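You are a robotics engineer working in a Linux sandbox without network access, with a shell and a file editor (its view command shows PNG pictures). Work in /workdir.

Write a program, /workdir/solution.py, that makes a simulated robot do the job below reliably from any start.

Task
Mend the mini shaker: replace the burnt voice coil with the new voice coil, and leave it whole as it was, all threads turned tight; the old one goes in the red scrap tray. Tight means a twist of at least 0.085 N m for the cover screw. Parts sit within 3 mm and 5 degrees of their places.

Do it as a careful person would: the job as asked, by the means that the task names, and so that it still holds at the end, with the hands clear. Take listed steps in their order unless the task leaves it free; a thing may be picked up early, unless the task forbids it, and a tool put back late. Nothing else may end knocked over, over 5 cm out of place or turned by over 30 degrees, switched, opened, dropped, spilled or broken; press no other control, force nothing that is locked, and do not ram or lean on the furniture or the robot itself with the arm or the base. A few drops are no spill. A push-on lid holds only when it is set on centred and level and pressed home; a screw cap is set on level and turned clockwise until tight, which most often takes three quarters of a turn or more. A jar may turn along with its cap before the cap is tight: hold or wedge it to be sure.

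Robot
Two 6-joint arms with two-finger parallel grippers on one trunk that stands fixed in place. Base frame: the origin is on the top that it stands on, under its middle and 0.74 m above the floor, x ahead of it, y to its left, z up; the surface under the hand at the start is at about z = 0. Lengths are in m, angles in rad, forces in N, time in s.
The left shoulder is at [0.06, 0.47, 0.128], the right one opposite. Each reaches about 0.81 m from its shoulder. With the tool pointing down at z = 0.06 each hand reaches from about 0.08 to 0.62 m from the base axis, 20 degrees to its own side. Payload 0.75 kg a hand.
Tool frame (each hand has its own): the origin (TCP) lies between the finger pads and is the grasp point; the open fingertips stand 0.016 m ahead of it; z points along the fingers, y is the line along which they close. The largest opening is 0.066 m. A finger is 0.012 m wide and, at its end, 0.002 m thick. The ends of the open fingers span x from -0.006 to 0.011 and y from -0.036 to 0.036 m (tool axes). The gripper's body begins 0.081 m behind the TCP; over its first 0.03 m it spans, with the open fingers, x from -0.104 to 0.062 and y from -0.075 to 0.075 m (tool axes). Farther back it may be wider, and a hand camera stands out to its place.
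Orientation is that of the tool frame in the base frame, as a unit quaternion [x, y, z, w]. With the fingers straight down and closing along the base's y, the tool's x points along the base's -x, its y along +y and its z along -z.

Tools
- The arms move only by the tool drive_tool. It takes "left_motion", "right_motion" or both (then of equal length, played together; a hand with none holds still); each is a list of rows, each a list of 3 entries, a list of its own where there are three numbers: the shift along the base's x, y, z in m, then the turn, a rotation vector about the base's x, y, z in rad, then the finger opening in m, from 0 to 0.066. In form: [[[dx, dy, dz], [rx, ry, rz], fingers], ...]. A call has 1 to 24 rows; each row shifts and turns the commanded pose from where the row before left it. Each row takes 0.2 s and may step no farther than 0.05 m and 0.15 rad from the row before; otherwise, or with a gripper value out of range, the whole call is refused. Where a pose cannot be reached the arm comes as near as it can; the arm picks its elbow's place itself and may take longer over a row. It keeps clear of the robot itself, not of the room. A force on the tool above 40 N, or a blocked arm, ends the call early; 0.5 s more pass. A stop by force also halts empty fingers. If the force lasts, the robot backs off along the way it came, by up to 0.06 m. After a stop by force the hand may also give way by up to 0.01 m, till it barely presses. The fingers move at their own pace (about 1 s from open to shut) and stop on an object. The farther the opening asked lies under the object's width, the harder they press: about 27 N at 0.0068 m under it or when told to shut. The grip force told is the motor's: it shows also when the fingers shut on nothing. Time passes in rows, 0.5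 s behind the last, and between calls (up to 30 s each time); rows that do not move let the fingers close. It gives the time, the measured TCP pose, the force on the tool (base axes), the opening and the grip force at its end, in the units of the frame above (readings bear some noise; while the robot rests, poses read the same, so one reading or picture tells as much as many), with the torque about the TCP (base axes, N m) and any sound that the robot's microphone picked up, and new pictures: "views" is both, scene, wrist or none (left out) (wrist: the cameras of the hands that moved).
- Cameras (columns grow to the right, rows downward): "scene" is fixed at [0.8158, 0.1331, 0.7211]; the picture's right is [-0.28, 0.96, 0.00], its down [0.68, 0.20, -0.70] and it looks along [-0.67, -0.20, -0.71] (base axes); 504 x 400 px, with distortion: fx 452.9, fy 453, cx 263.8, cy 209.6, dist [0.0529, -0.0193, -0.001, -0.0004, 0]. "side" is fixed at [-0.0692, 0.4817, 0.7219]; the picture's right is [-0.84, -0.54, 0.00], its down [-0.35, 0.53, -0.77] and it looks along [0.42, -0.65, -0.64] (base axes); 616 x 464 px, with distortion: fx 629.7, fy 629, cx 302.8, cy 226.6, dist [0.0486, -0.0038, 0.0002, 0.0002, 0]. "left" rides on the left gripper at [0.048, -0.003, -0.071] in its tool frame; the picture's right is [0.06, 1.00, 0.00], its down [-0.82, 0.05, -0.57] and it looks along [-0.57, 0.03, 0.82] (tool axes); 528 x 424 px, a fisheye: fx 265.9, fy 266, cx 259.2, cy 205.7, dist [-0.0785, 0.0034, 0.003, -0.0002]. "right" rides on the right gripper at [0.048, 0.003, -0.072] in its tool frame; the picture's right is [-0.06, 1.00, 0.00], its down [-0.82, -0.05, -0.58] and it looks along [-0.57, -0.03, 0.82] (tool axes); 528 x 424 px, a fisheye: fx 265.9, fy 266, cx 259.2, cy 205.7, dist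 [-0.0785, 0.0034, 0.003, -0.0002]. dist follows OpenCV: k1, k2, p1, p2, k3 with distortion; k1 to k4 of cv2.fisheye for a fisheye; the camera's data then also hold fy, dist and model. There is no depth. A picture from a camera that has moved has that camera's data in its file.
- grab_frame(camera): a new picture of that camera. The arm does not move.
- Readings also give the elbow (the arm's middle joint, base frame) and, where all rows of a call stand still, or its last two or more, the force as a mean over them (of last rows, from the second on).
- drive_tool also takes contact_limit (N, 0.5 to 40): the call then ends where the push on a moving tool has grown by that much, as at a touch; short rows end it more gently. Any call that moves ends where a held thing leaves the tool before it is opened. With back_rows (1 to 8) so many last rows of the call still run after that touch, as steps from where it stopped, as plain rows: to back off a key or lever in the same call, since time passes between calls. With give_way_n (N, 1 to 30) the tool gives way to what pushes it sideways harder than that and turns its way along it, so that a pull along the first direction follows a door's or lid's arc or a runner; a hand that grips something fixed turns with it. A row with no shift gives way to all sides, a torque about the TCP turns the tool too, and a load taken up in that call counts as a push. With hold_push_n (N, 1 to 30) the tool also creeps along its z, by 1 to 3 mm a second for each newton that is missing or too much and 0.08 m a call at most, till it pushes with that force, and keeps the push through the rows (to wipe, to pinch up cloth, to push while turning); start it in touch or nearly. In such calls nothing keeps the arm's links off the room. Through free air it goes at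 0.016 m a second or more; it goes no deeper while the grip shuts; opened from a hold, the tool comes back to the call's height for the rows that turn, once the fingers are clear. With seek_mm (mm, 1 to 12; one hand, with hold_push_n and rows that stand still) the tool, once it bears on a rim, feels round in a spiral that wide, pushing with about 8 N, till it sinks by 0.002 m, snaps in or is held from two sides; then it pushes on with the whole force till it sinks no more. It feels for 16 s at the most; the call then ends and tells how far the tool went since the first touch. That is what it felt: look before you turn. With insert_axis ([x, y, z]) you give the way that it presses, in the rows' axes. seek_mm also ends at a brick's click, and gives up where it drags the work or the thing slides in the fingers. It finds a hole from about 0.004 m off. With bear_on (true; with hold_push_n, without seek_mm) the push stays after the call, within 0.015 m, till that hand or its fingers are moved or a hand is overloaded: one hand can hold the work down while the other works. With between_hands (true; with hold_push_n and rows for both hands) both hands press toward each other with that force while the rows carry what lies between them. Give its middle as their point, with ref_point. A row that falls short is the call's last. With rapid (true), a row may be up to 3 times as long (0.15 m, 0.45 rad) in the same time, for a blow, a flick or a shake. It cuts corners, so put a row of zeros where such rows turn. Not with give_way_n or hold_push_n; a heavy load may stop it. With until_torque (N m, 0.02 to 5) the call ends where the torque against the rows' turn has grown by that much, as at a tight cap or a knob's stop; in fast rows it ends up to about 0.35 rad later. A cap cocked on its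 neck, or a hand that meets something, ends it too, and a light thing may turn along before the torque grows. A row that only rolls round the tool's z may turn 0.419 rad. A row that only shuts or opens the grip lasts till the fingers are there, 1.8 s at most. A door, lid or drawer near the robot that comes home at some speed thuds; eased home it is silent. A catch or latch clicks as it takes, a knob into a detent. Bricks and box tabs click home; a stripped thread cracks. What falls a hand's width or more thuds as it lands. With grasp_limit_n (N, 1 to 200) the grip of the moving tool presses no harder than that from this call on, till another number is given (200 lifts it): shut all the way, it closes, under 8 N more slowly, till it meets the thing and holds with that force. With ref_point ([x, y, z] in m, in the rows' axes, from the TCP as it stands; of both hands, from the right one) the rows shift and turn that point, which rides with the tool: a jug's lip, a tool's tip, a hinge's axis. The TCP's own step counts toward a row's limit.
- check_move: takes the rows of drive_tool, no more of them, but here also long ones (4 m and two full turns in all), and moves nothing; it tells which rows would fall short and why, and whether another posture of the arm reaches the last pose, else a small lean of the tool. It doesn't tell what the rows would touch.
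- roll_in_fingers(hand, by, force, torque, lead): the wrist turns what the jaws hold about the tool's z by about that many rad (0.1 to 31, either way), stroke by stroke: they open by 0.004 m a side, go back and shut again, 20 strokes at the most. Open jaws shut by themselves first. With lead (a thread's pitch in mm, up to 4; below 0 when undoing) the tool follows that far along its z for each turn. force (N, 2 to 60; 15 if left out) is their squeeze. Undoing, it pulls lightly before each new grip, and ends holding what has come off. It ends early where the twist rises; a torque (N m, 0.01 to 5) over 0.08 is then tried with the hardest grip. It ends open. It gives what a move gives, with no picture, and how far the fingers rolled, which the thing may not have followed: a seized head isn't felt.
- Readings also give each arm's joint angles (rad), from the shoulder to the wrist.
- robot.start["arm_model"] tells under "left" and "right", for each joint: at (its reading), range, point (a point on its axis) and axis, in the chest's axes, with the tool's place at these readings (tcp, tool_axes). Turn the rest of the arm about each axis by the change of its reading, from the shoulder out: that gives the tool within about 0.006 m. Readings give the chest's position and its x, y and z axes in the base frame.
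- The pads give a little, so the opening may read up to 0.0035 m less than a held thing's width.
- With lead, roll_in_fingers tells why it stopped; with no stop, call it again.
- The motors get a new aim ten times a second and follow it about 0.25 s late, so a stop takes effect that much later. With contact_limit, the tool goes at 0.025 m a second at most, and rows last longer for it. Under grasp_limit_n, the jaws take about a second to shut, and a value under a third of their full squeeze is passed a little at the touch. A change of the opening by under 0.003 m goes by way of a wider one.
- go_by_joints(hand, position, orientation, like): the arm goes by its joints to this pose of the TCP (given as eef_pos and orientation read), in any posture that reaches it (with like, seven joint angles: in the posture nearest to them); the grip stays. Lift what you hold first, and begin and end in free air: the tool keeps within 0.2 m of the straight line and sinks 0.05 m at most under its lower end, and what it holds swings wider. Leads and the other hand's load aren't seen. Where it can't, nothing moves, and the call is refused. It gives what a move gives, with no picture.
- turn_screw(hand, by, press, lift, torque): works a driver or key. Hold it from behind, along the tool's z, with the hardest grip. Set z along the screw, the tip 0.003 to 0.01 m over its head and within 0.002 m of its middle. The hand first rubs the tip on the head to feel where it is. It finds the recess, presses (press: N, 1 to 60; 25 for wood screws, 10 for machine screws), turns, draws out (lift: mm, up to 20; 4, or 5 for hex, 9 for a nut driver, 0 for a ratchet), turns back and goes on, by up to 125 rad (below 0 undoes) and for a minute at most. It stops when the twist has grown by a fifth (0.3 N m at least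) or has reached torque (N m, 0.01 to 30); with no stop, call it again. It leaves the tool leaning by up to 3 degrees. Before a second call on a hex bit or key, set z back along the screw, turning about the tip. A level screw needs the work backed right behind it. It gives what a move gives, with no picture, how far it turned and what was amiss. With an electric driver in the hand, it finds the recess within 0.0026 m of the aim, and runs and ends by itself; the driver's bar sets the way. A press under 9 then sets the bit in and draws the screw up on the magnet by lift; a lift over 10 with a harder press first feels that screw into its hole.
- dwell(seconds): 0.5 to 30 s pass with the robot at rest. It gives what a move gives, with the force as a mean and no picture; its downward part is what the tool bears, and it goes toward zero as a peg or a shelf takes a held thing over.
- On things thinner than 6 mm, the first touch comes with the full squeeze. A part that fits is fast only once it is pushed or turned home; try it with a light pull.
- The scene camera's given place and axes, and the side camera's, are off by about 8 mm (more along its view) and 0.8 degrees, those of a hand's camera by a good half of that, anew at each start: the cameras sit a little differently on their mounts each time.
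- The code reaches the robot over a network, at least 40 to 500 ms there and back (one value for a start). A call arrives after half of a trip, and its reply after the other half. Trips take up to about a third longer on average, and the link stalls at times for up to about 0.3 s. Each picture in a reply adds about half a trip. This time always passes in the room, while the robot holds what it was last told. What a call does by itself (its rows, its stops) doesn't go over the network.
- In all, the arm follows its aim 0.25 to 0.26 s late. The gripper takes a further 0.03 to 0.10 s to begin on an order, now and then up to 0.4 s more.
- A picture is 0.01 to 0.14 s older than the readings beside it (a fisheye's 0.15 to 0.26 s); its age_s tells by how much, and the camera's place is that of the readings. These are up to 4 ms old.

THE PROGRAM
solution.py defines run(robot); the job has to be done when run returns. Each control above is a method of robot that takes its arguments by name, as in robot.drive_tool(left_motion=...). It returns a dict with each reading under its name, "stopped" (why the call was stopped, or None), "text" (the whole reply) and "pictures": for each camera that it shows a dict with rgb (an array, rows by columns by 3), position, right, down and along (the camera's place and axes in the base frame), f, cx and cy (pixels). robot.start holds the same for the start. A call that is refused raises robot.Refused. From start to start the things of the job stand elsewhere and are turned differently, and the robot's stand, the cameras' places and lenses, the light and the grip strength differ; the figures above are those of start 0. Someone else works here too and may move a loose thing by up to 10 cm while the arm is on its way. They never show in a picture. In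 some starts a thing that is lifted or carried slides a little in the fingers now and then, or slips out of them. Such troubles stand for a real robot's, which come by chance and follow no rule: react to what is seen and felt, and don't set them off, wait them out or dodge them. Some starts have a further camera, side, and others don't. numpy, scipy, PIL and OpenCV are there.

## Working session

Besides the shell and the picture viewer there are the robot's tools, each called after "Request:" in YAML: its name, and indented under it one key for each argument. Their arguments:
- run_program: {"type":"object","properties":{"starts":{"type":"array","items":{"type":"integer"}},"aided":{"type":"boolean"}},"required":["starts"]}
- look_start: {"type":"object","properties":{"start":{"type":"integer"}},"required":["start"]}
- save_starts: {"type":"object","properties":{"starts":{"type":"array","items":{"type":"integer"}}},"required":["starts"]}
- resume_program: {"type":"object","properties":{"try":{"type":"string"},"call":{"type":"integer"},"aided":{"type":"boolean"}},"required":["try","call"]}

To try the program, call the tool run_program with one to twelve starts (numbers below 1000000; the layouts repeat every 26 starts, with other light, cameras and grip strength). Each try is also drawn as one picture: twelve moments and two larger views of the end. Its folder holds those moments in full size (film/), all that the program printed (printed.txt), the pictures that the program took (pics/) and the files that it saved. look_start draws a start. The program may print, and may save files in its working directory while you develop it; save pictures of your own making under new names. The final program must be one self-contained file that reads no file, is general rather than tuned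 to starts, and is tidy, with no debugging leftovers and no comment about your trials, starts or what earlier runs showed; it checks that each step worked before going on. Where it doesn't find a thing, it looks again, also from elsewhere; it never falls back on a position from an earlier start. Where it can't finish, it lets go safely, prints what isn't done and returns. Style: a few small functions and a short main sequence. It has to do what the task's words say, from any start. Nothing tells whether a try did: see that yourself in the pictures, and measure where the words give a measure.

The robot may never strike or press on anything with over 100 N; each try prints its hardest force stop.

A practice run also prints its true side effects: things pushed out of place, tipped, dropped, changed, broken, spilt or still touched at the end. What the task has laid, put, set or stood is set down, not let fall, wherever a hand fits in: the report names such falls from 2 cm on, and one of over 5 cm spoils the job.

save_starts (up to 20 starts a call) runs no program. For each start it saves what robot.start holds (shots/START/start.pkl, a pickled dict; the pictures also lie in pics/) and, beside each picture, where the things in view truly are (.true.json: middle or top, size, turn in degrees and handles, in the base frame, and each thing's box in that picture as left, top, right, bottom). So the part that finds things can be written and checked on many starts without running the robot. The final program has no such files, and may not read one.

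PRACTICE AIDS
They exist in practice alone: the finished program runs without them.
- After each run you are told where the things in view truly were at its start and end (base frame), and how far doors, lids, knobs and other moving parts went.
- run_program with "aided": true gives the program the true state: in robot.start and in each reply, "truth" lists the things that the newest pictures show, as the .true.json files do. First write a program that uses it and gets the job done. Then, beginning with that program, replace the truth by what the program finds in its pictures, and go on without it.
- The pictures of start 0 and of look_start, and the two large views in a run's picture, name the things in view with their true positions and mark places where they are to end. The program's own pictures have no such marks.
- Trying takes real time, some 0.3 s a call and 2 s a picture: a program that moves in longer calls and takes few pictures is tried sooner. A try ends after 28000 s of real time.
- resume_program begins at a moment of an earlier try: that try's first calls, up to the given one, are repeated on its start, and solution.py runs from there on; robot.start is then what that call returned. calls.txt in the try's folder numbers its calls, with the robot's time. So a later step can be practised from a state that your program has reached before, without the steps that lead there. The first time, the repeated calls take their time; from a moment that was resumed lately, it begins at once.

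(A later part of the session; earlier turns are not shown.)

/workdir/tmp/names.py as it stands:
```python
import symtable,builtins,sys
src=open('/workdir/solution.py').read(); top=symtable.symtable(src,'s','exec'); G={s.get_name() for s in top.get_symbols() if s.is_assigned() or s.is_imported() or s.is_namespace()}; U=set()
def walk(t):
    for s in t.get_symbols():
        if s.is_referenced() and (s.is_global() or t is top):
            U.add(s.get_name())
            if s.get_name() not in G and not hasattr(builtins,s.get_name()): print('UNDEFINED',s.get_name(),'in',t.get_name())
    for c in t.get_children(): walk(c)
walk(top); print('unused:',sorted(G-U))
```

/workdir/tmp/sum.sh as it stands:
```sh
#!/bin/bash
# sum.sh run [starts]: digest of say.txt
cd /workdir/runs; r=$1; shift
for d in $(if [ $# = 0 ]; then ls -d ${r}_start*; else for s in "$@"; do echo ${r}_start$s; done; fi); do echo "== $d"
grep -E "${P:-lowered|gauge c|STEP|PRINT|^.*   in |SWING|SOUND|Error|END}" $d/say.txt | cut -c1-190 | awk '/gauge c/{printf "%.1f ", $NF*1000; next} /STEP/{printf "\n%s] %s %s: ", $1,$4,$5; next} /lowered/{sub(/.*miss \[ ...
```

Request:
run_program:
  starts: [28,29,32,37,47,30]

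```text
start 28: the program ran to its end; ended at 641 s after 334 calls; force stops 0; side effects: ms coil is still touched; picture: runs/039_start28/film.png
truly, at the start (base frame, m): mini shaker body middle [0.306, -0.099, 0.038], turned -134.0 degrees; new voice coil middle [0.218, -0.283, 0.012], turned 170.0 degrees; flexure ring middle [0.306, -0.099, 0.072], turned -134.0 degrees; shaker cover middle [0.306, -0.099, 0.079], turned -134.0 degrees; cover screw middle [0.337, -0.067, 0.07], turned -134.0 degrees; cover screw middle [0.276, -0.131, 0.07], turned -134.0 degrees; burnt voice coil middle [0.306, -0.099, 0.074], turned -134.0 degrees; red scrap tray top [0.342, 0.258, 0.004], turned -86.0 degrees; red scrap tray middle [0.342, 0.258, 0.015], turned -86.0 degrees; t-handle hex key middle [0.379, -0.379, 0.059], turned 4.0 degrees; spares board middle [0.357, -0.34, 0.02], turned -86.0 degrees; shaker leaflet middle [0.58, -0.046, 0.133], turned -88.0 degrees; blue shop towel middle [0.35, 0.438, 0.016], its own corners [[0.361, 0.476, 0.001], [0.429, 0.432, 0.019], [0.403, 0.453, 0.019], [0.229, 0.484, 0.001]], 29% lying open; red shop towel middle [0.62, 0.306, 0.023], its own corners [[0.692, 0.294, 0.011], [0.677, 0.224, 0.001], [0.648, 0.249, 0.02], [0.576, 0.405, 0.001]], 21% lying open
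truly, at the end (base frame, m): mini shaker body middle [0.306, -0.099, 0.038], turned -134.0 degrees; new voice coil middle [0.315, -0.498, 0.099], turned 175.0 degrees; flexure ring middle [0.163, -0.176, 0.01], turned -119.0 degrees; shaker cover middle [0.171, 0.034, 0.012], turned -113.0 degrees; cover screw middle [0.189, 0.075, 0.011], turned 47.0 degrees; cover screw middle [0.155, -0.006, 0.011], turned 49.0 degrees; burnt voice coil middle [0.345, 0.258, 0.035], turned -105.0 degrees; red scrap tray top [0.342, 0.258, 0.004], turned -86.0 degrees; t-handle hex key middle [0.379, -0.379, 0.059], turned 4.0 degrees; red plug middle [0.219, -0.572, 0.007], turned 90.0 degrees; yellow plug middle [0.219, -0.596, 0.007], turned 90.0 degrees; green plug middle [0.219, -0.62, 0.007], turned 90.0 degrees; spares board middle [0.357, -0.34, 0.02], turned -86.0 degrees; blue plug middle [0.219, -0.64, 0.007], turned -90.0 degrees; red lead middle [0.462, -0.571, 0.003]; yellow lead middle [0.462, -0.595, 0.003]
f.slack
                                      ^^^^^^^^^^
  File "solution.py", line 572, in slack
    return self.chain.inverse(self.command, self.q) - self.q - self.sag
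           ~~~~~~~~~~~~~~~~~~~~~~~~~~~~~~~~~~~~~~~~~^~~~~~~~
TypeError: unsupported operand type(s) for -: 'NoneType' and 'float'

start 29: the program ran to its end; ended at 579 s after 363 calls; force stops 0; side effects: none; picture: runs/039_start29/film.png
truly, at the start (base frame, m): mini shaker body middle [0.316, -0.108, 0.038], turned -53.0 degrees; new voice coil middle [0.318, -0.187, 0.016], turned 8.0 degrees; flexure ring middle [0.316, -0.108, 0.072], turned -53.0 degrees; shaker cover middle [0.316, -0.108, 0.079], turned -53.0 degrees; cover screw middle [0.289, -0.073, 0.07], turned -53.0 degrees; cover screw middle [0.343, -0.143, 0.07], turned -53.0 degrees; burnt voice coil middle [0.316, -0.108, 0.074], turned -53.0 degrees; red scrap tray top [0.242, 0.074, 0.004], turned -173.0 degrees; red scrap tray middle [0.242, 0.074, 0.015], turned -173.0 degrees; t-handle hex key middle [0.318, -0.366, 0.059], turned 5.0 degrees; shaker leaflet middle [0.571, -0.011, 0.133], turned -90.0 degrees; spares board middle [0.295, -0.328, 0.02], turned -85.0 degrees; orange t-shirt middle [0.571, -0.377, 0.03], its own corners (two of the hem, then the upper outer ends) [[0.539, -0.388, 0.009], [0.564, -0.395, 0.001], [0.629, -0.463, 0.001], [0.544, -0.277, 0.002]], the middle of its top edge [0.614, -0.36, 0.002], 22% lying open
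truly, at the end (base frame, m): mini shaker body middle [0.315, -0.112, 0.038], turned -56.0 degrees; new voice coil middle [0.313, -0.19, 0.016], turned 11.0 degrees; flexure ring middle [0.156, -0.071, 0.01], turned -33.0 degrees; shaker cover middle [0.16, -0.212, 0.012], turned -40.0 degrees; cover screw middle [0.127, -0.183, 0.011], turned 139.0 degrees; cover screw middle [0.193, -0.24, 0.011], turned 99.0 degrees; burnt voice coil middle [0.242, 0.077, 0.035], turned -41.0 degrees; red scrap tray top [0.242, 0.074, 0.004], turned -173.0 degrees; t-handle hex key middle [0.318, -0.366, 0.059], turned 5.0 degrees; blue shop towel middle [0.3, 0.488, 0.016], its own corners [[0.311, 0.526, 0.001], [0.379, 0.483, 0.019], [0.353, 0.503, 0.019], [0.179, 0.534, 0.001]], 29% lying open; spares board middle [0.295, -0.328, 0.02], turned -85.0 degrees; red plug middle [0.169, -0.522, 0.007], turned 90.0 degrees; yellow plug middle [0.169, -0.546, 0.007], turned 90.0 degrees; green plug middle [0.169, -0.57, 0.007], turned 90.0 degrees; blue plug middle [0.169, -0.59, 0.007], turned -90.0 degrees; white plug middle [0.169, -0.618, 0.007], turned 90.0 degrees
Not done: fitting the new coil, fitting the flexure ring, fitting the cover, running the first screw in, running the second screw in, tightening the first screw, tightening the second screw, putting the key back.

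start 32: the program ran to its end; ended at 1441 s after 825 calls; force stops 0; side effects: none; picture: runs/039_start32/film.png
truly, at the start (base frame, m): mini shaker body middle [0.383, -0.185, 0.038], turned -87.0 degrees; new voice coil middle [0.206, -0.325, 0.012], turned 98.0 degrees; flexure ring middle [0.383, -0.185, 0.072], turned -87.0 degrees; shaker cover middle [0.383, -0.185, 0.079], turned -87.0 degrees; cover screw middle [0.38, -0.141, 0.07], turned -87.0 degrees; cover screw middle [0.385, -0.229, 0.07], turned -87.0 degrees; burnt voice coil middle [0.383, -0.185, 0.074], turned -87.0 degrees; red scrap tray top [0.327, 0.002, 0.004], turned 112.0 degrees; t-handle hex key middle [0.37, -0.405, 0.059], turned 0.0 degrees; red scrap tray middle [0.327, 0.002, 0.015], turned 112.0 degrees; spares board middle [0.35, -0.365, 0.02], turned -90.0 degrees; orange t-shirt middle [0.621, -0.427, 0.03], its own corners (two of the hem, then the upper outer ends) [[0.589, -0.438, 0.009], [0.614, -0.445, 0.001], [0.679, -0.513, 0.001], [0.594, -0.327, 0.002]], the middle of its top edge [0.664, -0.41, 0.002], 22% lying open; red lead middle [0.462, -0.571, 0.003]; yellow lead middle [0.462, -0.595, 0.003]; shaker leaflet middle [0.601, -0.088, 0.133], turned -90.0 degrees; green lead middle [0.462, -0.618, 0.003]
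truly, at the end (base frame, m): mini shaker body middle [0.381, -0.185, 0.038], turned -87.0 degrees; new voice coil middle [0.146, -0.271, 0.012], turned 79.0 degrees; flexure ring middle [0.259, -0.263, 0.01], turned -82.0 degrees; shaker cover middle [0.197, -0.156, 0.012], turned -61.0 degrees; cover screw middle [0.176, -0.117, 0.011], turned 133.0 degrees; cover screw middle [0.218, -0.195, 0.011], turned 151.0 degrees; burnt voice coil middle [0.328, 0.003, 0.035], turned -69.0 degrees; red scrap tray top [0.327, 0.002, 0.004], turned 112.0 degrees; t-handle hex key middle [0.37, -0.405, 0.059], turned 0.0 degrees; blue shop towel middle [0.35, 0.438, 0.016], its own corners [[0.361, 0.476, 0.001], [0.429, 0.432, 0.019], [0.403, 0.453, 0.019], [0.229, 0.484, 0.001]], 29% lying open; spares board middle [0.35, -0.365, 0.02], turned -90.0 degrees; red plug middle [0.219, -0.572, 0.007], turned 90.0 degrees; yellow plug middle [0.219, -0.596, 0.007], turned 90.0 degrees; green plug middle [0.219, -0.62, 0.007], turned 90.0 degrees; blue plug middle [0.219, -0.64, 0.007], turned -90.0 degrees; white plug middle [0.219, -0.668, 0.007], turned 90.0 degrees
Not done: fitting the new coil, fitting the flexure ring, fitting the cover, running the first screw in, running the second screw in, tightening the first screw, tightening the second screw, putting the key back.

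start 37: the program ran to its end; ended at 1340 s after 715 calls; force stops 0; side effects: none; picture: runs/039_start37/film.png
truly, at the start (base frame, m): mini shaker body middle [0.318, 0.073, 0.038], turned -94.0 degrees; new voice coil middle [0.385, -0.199, 0.039], turned 164.0 degrees; flexure ring middle [0.318, 0.073, 0.072], turned -94.0 degrees; shaker cover middle [0.318, 0.073, 0.079], turned -94.0 degrees; cover screw middle [0.321, 0.117, 0.07], turned -94.0 degrees; cover screw middle [0.316, 0.029, 0.07], turned -94.0 degrees; burnt voice coil middle [0.318, 0.073, 0.074], turned -94.0 degrees; red scrap tray top [0.3, 0.374, 0.004], turned -97.0 degrees; shaker leaflet middle [0.548, 0.002, 0.133], turned -91.0 degrees; t-handle hex key middle [0.305, -0.265, 0.059], turned -38.0 degrees; spares board middle [0.314, -0.221, 0.02], turned -128.0 degrees; red scrap tray middle [0.3, 0.374, 0.015], turned -97.0 degrees; blue shop towel middle [0.3, 0.538, 0.016], its own corners [[0.311, 0.576, 0.001], [0.379, 0.533, 0.019], [0.353, 0.554, 0.019], [0.178, 0.584, 0.001]], 29% lying open
truly, at the end (base frame, m): mini shaker body middle [0.307, 0.08, 0.038], turned -104.0 degrees; new voice coil middle [0.307, 0.08, 0.074], turned 94.0 degrees; flexure ring middle [0.307, 0.08, 0.072], turned -105.0 degrees; shaker cover middle [0.306, 0.08, 0.079], turned -104.0 degrees; cover screw middle [0.317, 0.123, 0.07], turned -63.0 degrees; cover screw middle [0.296, 0.037, 0.07], turned 30.0 degrees; burnt voice coil middle [0.301, 0.375, 0.035], turned -60.0 degrees; red scrap tray top [0.3, 0.374, 0.004], turned -97.0 degrees; t-handle hex key middle [0.305, -0.265, 0.059], turned -38.0 degrees; red plug middle [0.169, -0.472, 0.007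], turned 90.0 degrees; yellow plug middle [0.169, -0.496, 0.007], turned 90.0 degrees; red scrap tray middle [0.3, 0.374, 0.015], turned -97.0 degrees; green plug middle [0.169, -0.52, 0.007], turned 90.0 degrees; blue plug middle [0.169, -0.54, 0.007], turned -90.0 degrees; blue shop towel middle [0.3, 0.538, 0.016], its own corners [[0.311, 0.576, 0.001], [0.379, 0.533, 0.019], [0.353, 0.554, 0.019], [0.178, 0.584, 0.001]], 29% lying open; white plug middle [0.169, -0.568, 0.007], turned 90.0 degrees
Not done: running the second screw in, tightening the first screw, tightening the second screw, putting the key back.

start 47: the program ran to its end; ended at 3070 s after 1928 calls; force stops 0; side effects: none; picture: runs/039_start47/film.png
truly, at the start (base frame, m): mini shaker body middle [0.41, -0.047, 0.038], turned -62.0 degrees; new voice coil middle [0.291, -0.385, 0.039], turned 82.0 degrees; shaker cover middle [0.41, -0.047, 0.079], turned -62.0 degrees; cover screw middle [0.389, -0.008, 0.07], turned -62.0 degrees; cover screw middle [0.43, -0.086, 0.07], turned -62.0 degrees; burnt voice coil middle [0.41, -0.047, 0.074], turned -62.0 degrees; red scrap tray top [0.341, 0.181, 0.004], turned -102.0 degrees; red scrap tray middle [0.341, 0.181, 0.015], turned -102.0 degrees; t-handle hex key middle [0.35, -0.443, 0.059], turned -7.0 degrees; spares board middle [0.335, -0.401, 0.02], turned -97.0 degrees; shaker leaflet middle [0.626, -0.038, 0.133], turned -92.0 degrees; blue shop towel middle [0.35, 0.438, 0.016], its own corners [[0.361, 0.476, 0.001], [0.429, 0.432, 0.019], [0.403, 0.453, 0.019], [0.229, 0.484, 0.001]], 29% lying open; red shop towel middle [0.62, 0.306, 0.023], its own corners [[0.692, 0.294, 0.011], [0.677,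 0.224, 0.001], [0.648, 0.249, 0.02], [0.576, 0.405, 0.001]], 21% lying open
truly, at the end (base frame, m): mini shaker body middle [0.399, -0.053, 0.038], turned -61.0 degrees; new voice coil middle [0.4, -0.053, 0.074], turned 113.0 degrees; flexure ring middle [0.4, -0.053, 0.072], turned -61.0 degrees; shaker cover middle [0.399, -0.053, 0.079], turned -61.0 degrees; cover screw middle [0.378, -0.014, 0.07], turned -100.0 degrees; cover screw middle [0.42, -0.091, 0.07], turned 44.0 degrees; burnt voice coil middle [0.342, 0.181, 0.035], turned -54.0 degrees; red scrap tray top [0.342, 0.181, 0.004], turned -102.0 degrees; t-handle hex key middle [0.347, -0.443, 0.059], turned -7.0 degrees; spares board middle [0.333, -0.401, 0.02], turned -98.0 degrees; blue shop towel middle [0.35, 0.438, 0.016], its own corners [[0.361, 0.476, 0.001], [0.429, 0.432, 0.019], [0.403, 0.453, 0.019], [0.229, 0.484, 0.001]], 29% lying open; red plug middle [0.219, -0.572, 0.007], turned 90.0 degrees; yellow plug middle [0.219, -0.596, 0.007], turned 90.0 degrees; green plug middle [0.219, -0.62, 0.007], turned 90.0 degrees; blue plug middle [0.219, -0.64, 0.007], turned -90.0 degrees; red scrap tray middle [0.342, 0.181, 0.015], turned -102.0 degrees
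The shaker is mended.

start 30: the program ran to its end; ended at 1303 s after 867 calls; force stops 0; side effects: none; picture: runs/039_start30/film.png
truly, at the start (base frame, m): mini shaker body middle [0.286, -0.109, 0.038], turned -123.0 degrees; new voice coil middle [0.375, -0.261, 0.031], turned -23.0 degrees; flexure ring middle [0.286, -0.109, 0.072], turned -123.0 degrees; shaker cover middle [0.286, -0.109, 0.079], turned -123.0 degrees; cover screw middle [0.31, -0.072, 0.07], turned -123.0 degrees; cover screw middle [0.262, -0.146, 0.07], turned -123.0 degrees; burnt voice coil middle [0.286, -0.109, 0.074], turned -123.0 degrees; red scrap tray top [0.365, 0.165, 0.004], turned -121.0 degrees; red scrap tray middle [0.365, 0.165, 0.015], turned -121.0 degrees; t-handle hex key middle [0.376, -0.424, 0.059], turned 14.0 degrees; spares board middle [0.347, -0.39, 0.02], turned -76.0 degrees; shaker leaflet middle [0.587, -0.033, 0.133], turned -82.0 degrees; blue shop towel middle [0.35, 0.438, 0.016], its own corners [[0.361, 0.476, 0.001], [0.429, 0.432, 0.019], [0.403, 0.453, 0.019], [0.229, 0.484, 0.001]], 29% lying open; orange t-shirt middle [0.621, -0.427, 0.03], its own corners (two of the hem, then the upper outer ends) [[0.589, -0.438, 0.009], [0.614, -0.445, 0.001], [0.679, -0.513, 0.001], [0.594, -0.327, 0.002]], the middle of its top edge [0.664, -0.41, 0.002], 22% lying open; red shop towel middle [0.62, 0.306, 0.023], its own corners [[0.692, 0.294, 0.011], [0.677, 0.224, 0.001], [0.648, 0.249, 0.02], [0.576, 0.405, 0.001]], 21% lying open; red lead middle [0.462, -0.571, 0.003]
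truly, at the end (base frame, m): mini shaker body middle [0.286, -0.109, 0.038], turned -123.0 degrees; new voice coil middle [0.286, -0.109, 0.074], turned 1.0 degrees; shaker cover middle [0.286, -0.109, 0.079], turned -123.0 degrees; cover screw middle [0.31, -0.072, 0.07], turned -25.0 degrees; cover screw middle [0.262, -0.146, 0.07], turned 49.0 degrees; burnt voice coil middle [0.37, 0.163, 0.035], turned -96.0 degrees; red scrap tray top [0.365, 0.165, 0.004], turned -121.0 degrees; t-handle hex key middle [0.266, -0.156, 0.127], turned 49.0 degrees; blue shop towel middle [0.35, 0.438, 0.016], its own corners [[0.361, 0.476, 0.001], [0.429, 0.432, 0.019], [0.403, 0.453, 0.019], [0.229, 0.484, 0.001]], 29% lying open; spares board middle [0.348, -0.389, 0.02], turned -75.0 degrees; red plug middle [0.219, -0.572, 0.007], turned 90.0 degrees; yellow plug middle [0.219, -0.596, 0.007], turned 90.0 degrees; green plug middle [0.219, -0.62, 0.007], turned 90.0 degrees; blue plug middle [0.219, -0.64, 0.007], turned -90.0 degrees; white plug middle [0.219, -0.668, 0.007], turned 90.0 degrees; red scrap tray middle [0.365, 0.165, 0.015], turned -121.0 degrees
Not done: tightening the second screw, putting the key back.
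```

```bash
cd /workdir; tmp/sum.sh 039 37 47 30 | cut -c1-230 | head -120
```

```text
== 039_start37

[53] 2 undo: 0.0 0.7 1.2 2.3 3.2 4.1 5.0 5.7 6.3 5.5 
[137] 3 undo: -0.1 0.6 1.6 2.3 3.3 4.3 5.1 5.8 6.1 
[217] 4 take_off: (1.2 -1.1 0.5) 
[252] 5 take_off: (0.9 -0.7 -1.1) 
[286] 6 bring: (0.5 0.1 0.8) 
[318] 7 bring: (0.4 1.1 1.2) 
[369] 8 bring: 
    [379 727] PRINT Trouble: the flexure ring has been moved. 
    [379 727]    in bring > transfer > pick (-0.2 -0.6 -0.3) 
[441] 9 bring: (-0.4 -0.2 0.1) 
[483] 10 run_in: 5.4 4.9 4.0 3.2 2.1 1.1 0.5 -0.2 
[552] 11 run_in: 6.4 5.6 4.8 3.9 3.1 1.9 1.4 
    [624 1176] PRINT Trouble: the left hand was stopped in row 14 (left hand): the held thing left the tool; the commanded pose is now the measured one. 
    [624 1176]    in run_in > spin > stroke > roll > send > drive 0.7 
    [645 1215] PRINT Trouble: the left hand was stopped in row 8 (left hand): the held thing left the tool; the commanded pose is now the measured one. 
    [645 1215]    in run_in > spin > stroke > roll > send > drive 0.5 
    [661 1244] PRINT Trouble: the left hand was stopped in row 14 (left hand): the held thing left the tool; the commanded pose is now the measured one. 
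    [661 1244]    in run_in > spin > stroke > roll > send > drive 0.4 
    [679 1278] PRINT Trouble: the left hand was stopped in row 9 (left hand): the held thing left the tool; the commanded pose is now the measured one. 
    [679 1278]    in run_in > spin > stroke > roll > send > drive 0.5 
    [695 1304] PRINT Trouble: the left hand was stopped in row 7 (left hand): the held thing left the tool; the commanded pose is now the measured one. 
    [695 1304]    in run_in > spin > stroke > roll > send > drive 0.4 
    [711 1331] PRINT Trouble: the left hand was stopped in row 6 (left hand): the held thing left the tool; the commanded pose is now the measured one. 
    [711 1331]    in run_in > spin > stroke > roll > send > drive 
[711] 12 withdraw: 
    [715 1340] PRINT Not done: running the second screw in, tightening the first screw, tightening the second screw, putting the key back. 
    [715 1340] END cpu 41 
== 039_start47

[55] 2 undo: -0.0 0.7 1.7 2.4 3.3 4.3 5.0 5.9 6.0 
[142] 3 undo: -0.1 
    [160 273] PRINT Trouble: the fingers have lost a cover screw. 
    [160 273]    in undo > spin > stroke -0.4 0.7 1.3 1.9 3.3 4.2 5.0 5.9 5.5 
[253] 4 take_off: (0.2 0.8 0.6) 
[286] 5 take_off: (0. -0.8 -1.8) 
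[316] 6 bring: (-0.4 -1. 1.4) 
[357] 7 bring: (0.6 -0.4 20.5) (1.2 0.3 -0.2) 
[413] 8 bring: (2.1 2.2 44.4) (0.7 0.7 44.3) (0.7 0.4 -0.4) 
[488] 9 bring: (-0.4 0.4 0.2) 
[533] 10 run_in: 6.2 
    [546 830] PRINT Trouble: the fingers have lost a cover screw. 
    [546 830]    in run_in > spin > stroke 5.9 6.0 5.1 4.3 3.4 2.5 1.7 0.8 0.2 0.3 
[660] 11 run_in: 5.5 5.1 4.1 3.2 2.3 1.2 0.4 -0.2 
    [725 1122] PRINT Trouble: the right hand was stopped in row 14 (right hand): the held thing left the tool; the commanded pose is now the measured one. 
    [725 1122]    in run_in > spin > stroke > roll > send > drive -0.5 
    [743 1151] PRINT Trouble: the right hand was stopped in row 7 (right hand): the held thing left the tool; the commanded pose is now the measured one. 
    [743 1151]    in run_in > spin > stroke > roll > send > drive -0.4 -0.3 
[771] 12 g: 
    [810 1261] SWING [0.24 0.  ] from [ 0.6 -0.4  2.5] to [-1.3  0.4 -1.3]  
    [852 1333] SWING [-0.8  0. ] from [0.6 1.  3.7] to [-0.3  0.1 -3.7]  
    [891 1397] SWING [-0.8  0. ] from [-0.1 -0.2  1.8] to [ 0.7 -0.6 -0.7]  
    [916 1438] SWING [0.16 1.  ] from [0.2 0.7 2.7] to [ 0.4 -0.1 -3.7]  
[918] 13 g: 
    [958 1508] SWING [-0.8  0. ] from [-0.2  1.1  1.4] to [ 0.4  0.4 -3.5]  
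    [996 1571] SWING [-0.8  0. ] from [-0.2 -0.4  1.6] to [ 0.   0.4 -3.8]  
    [1033 1632] SWING [-0.8  0. ] from [ 0.2 -0.1  2.6] to [ 0.4  0.6 -1. ]  
    [1071 1694] SWING [-0.8  0. ] from [-0.   0.4  1.4] to [-0.   0.1 -3.5]  
    [1108 1755] SWING [-0.8  0. ] from [-0.8 -0.2  1.2] to [-0.   0.1 -0.2]  
    [1145 1816] SWING [-0.8  0. ] from [ 0.5 -0.9  1.9] to [ 0.   0.  -0.6]  
    [1184 1879] SWING [-0.8  0. ] from [0.2 0.5 1.3] to [-0.1  1.1 -1.1]  
    [1226 1947] SWING [-0.8  0. ] from [-0.  -0.2  1.9] to [ 0.4 -0.3 -1. ]  
    [1259 2000] SWING [-0.08  0.  ] from [ 0.6 -0.2  1.5] to [ 1.2 -0.4 -1.7]  
    [1301 2070] SWING [-0.8  0. ] from [-1.4  0.4  1.6] to [-0.9 -0.1  0.1]  
    [1303 2073] PRINT Trouble: the key won't take hold in a cover screw. 
    [1303 2073]    in tighten 
    [1342 2135] SWING [-0.8  0. ] from [ 0.2 -0.2  2.1] to [ 0.8 -0.4 -2.4]  
    [1384 2202] SWING [-0.8  0. ] from [-0.6 -0.1  1.2] to [-0.   0.5  0.8]  
    [1423 2266] SWING [-0.8  0. ] from [-0.4 -0.2  2.7] to [-0.8 -0.8 -0. ]  
    [1452 2314] SWING [-0.16  0.  ] from [-0.2  0.9  1.8] to [ 0.8  0.7 -0.9]  
    [1492 2381] SWING [-0.8  0. ] from [-0.7  0.1  2.1] to [-0.1  0.1 -1.2]  
    [1531 2445] SWING [-0.8  0. ] from [ 1.1 -0.4  1.4] to [0.1 0.4 0.7]  
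    [1568 2506] SWING [-0.8  0. ] from [-0.4  1.6  2.4] to [ 0.1  0.1 -1.4]  
    [1607 2570] SWING [-0.8  0. ] from [-1.  -1.2  2.5] to [-0.1  0.2 -1.4]  
    [1644 2631] SWING [-0.8  0. ] from [0.3 0.5 2.4] to [ 0.5  0.5 -1.6]  
    [1683 2694] SWING [-0.8  0. ] from [-0.1  0.4  2.4] to [-0.9  0.9 -0.2]  
    [1685 2698] PRINT Trouble: the key won't take hold in a cover screw. 
    [1685 2698]    in tighten 
    [1724 2759] SWING [-0.8  0. ] from [-0.5 -0.1  2. ] to [ 0.  -0.  -0.8]  
    [1763 2822] SWING [-0.8  0. ] from [0.  0.8 1.8] to [ 0.4 -0.3 -1.7]  
    [1801 2884] SWING [-0.8  0. ] from [-0.4 -0.3  2.3] to [-0.6 -0.9  0.2]  
    [1831 2933] SWING [-0.24  0.  ] from [-0.6  0.1  2. ] to [-0.1 -0.5 -1.4]  
    [1862 2986] SWING [-0.32  1.  ] from [-1.1  0.   2.3] to [ 0.6 -0.6 -3.5]  
[1864] 14 return_key: (1.6 0.9 31.1) (0.9 0.5 31.8) (0.6 -0.6 -0.7) 
[1924] 15 withdraw: 
    [1928 3070] PRINT The shaker is mended. 
    [1928 3070] END cpu 63 
== 039_start30

[49] 2 undo: 0.1 0.7 1.7 2.3 3.3 4.1 4.9 5.8 6.2 6.4 
[135] 3 undo: -0.0 0.8 1.5 2.4 3.4 4.3 5.1 5.8 5.7 
[206] 4 take_off: (0.3 1.2 -1.) 
[234] 5 take_off: (0.3 0.9 0.1) 
[262] 6 bring: (1.2 -0.7 2.) 
[298] 7 bring: (-0.4 -0.4 -0.6) 
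[340] 8 bring: (-0.1 0.7 -0.2) 
[388] 9 bring: (-0.6 0.3 -0.1) 
[430] 10 run_in: 6.2 5.3 
    [452 665] PRINT Trouble: the right hand was stopped in row 11 (right hand): the held thing left the tool; the commanded pose is now the measured one. 
    [452 665]    in run_in > spin > stroke > roll > send > drive 4.9 4.0 3.3 2.3 1.5 0.6 0.3 
[518] 11 run_in: 5.5 4.7 3.8 2.8 1.8 1.1 0.4 -0.2 
[595] 12 g: 
    [608 906] PRINT Trouble: the hex key has slipped in the fingers. 
    [608 906]    in tighten > take_key > pick > check_hold 
    [614 917] PRINT Trouble: the hex key has slipped in the fingers. 
    [614 917]    in tighten > hover > check_hold 
    [618 921] PRINT Trouble: the hex key has slipped in the fingers. 
    [618 921]    in tighten > hover > check_hold 
    [622 925] PRINT Trouble: the hex key has slipped in the fingers. 
    [622 925]    in tighten > hover > check_hold 
    [660 983] SWING [-0.72  1.  ] from [-0.3 -0.6  1.1] to [ 0.3  0.  -2.7]  
[662] 13 g: 
    [697 1041] SWING [-0.48  1.  ] from [-0.7 -0.5  2.5] to [ 0.3  0.2 -2.8]  
    [699 1045] PRINT Trouble: the right hand was stopped in row 6 (right hand): the held thing left the tool; the commanded pose is now the measured one. 
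    [699 1045]    in tighten > move > send > drive 
    [731 1094] PRINT Trouble: the hex key can't be found. 
    [731 1094]    in tighten > take_key > find 
    [764 1144] PRINT Trouble: the hex key can't be found. 
    [764 1144]    in tighten > take_key > find 
```

```bash
cd /workdir && wc -l src/*.py && cat b.sh
```

```text
  203 src/bench.py
  221 src/carry.py
  112 src/dev.py
  257 src/hand.py
  115 src/kin.py
   64 src/main.py
  147 src/models.py
  140 src/screws.py
   10 src/t1.py
   17 src/t2.py
   15 src/t3.py
   22 src/t4.py
   27 src/t5.py
   34 src/t6.py
   13 src/t7.py
  259 src/vis.py
 1656 total
#!/bin/bash
cd /workdir/src; cat kin.py vis.py models.py hand.py bench.py carry.py screws.py main.py dev.py > ../solution.py
[ -n "$1" ] && echo "$1" >> ../solution.py
cd ..; python3 -m pyflakes solution.py 2>/dev/null; python3 tmp/names.py; [ -z "$1" ] && python3 tmp/smoke.py; true
```

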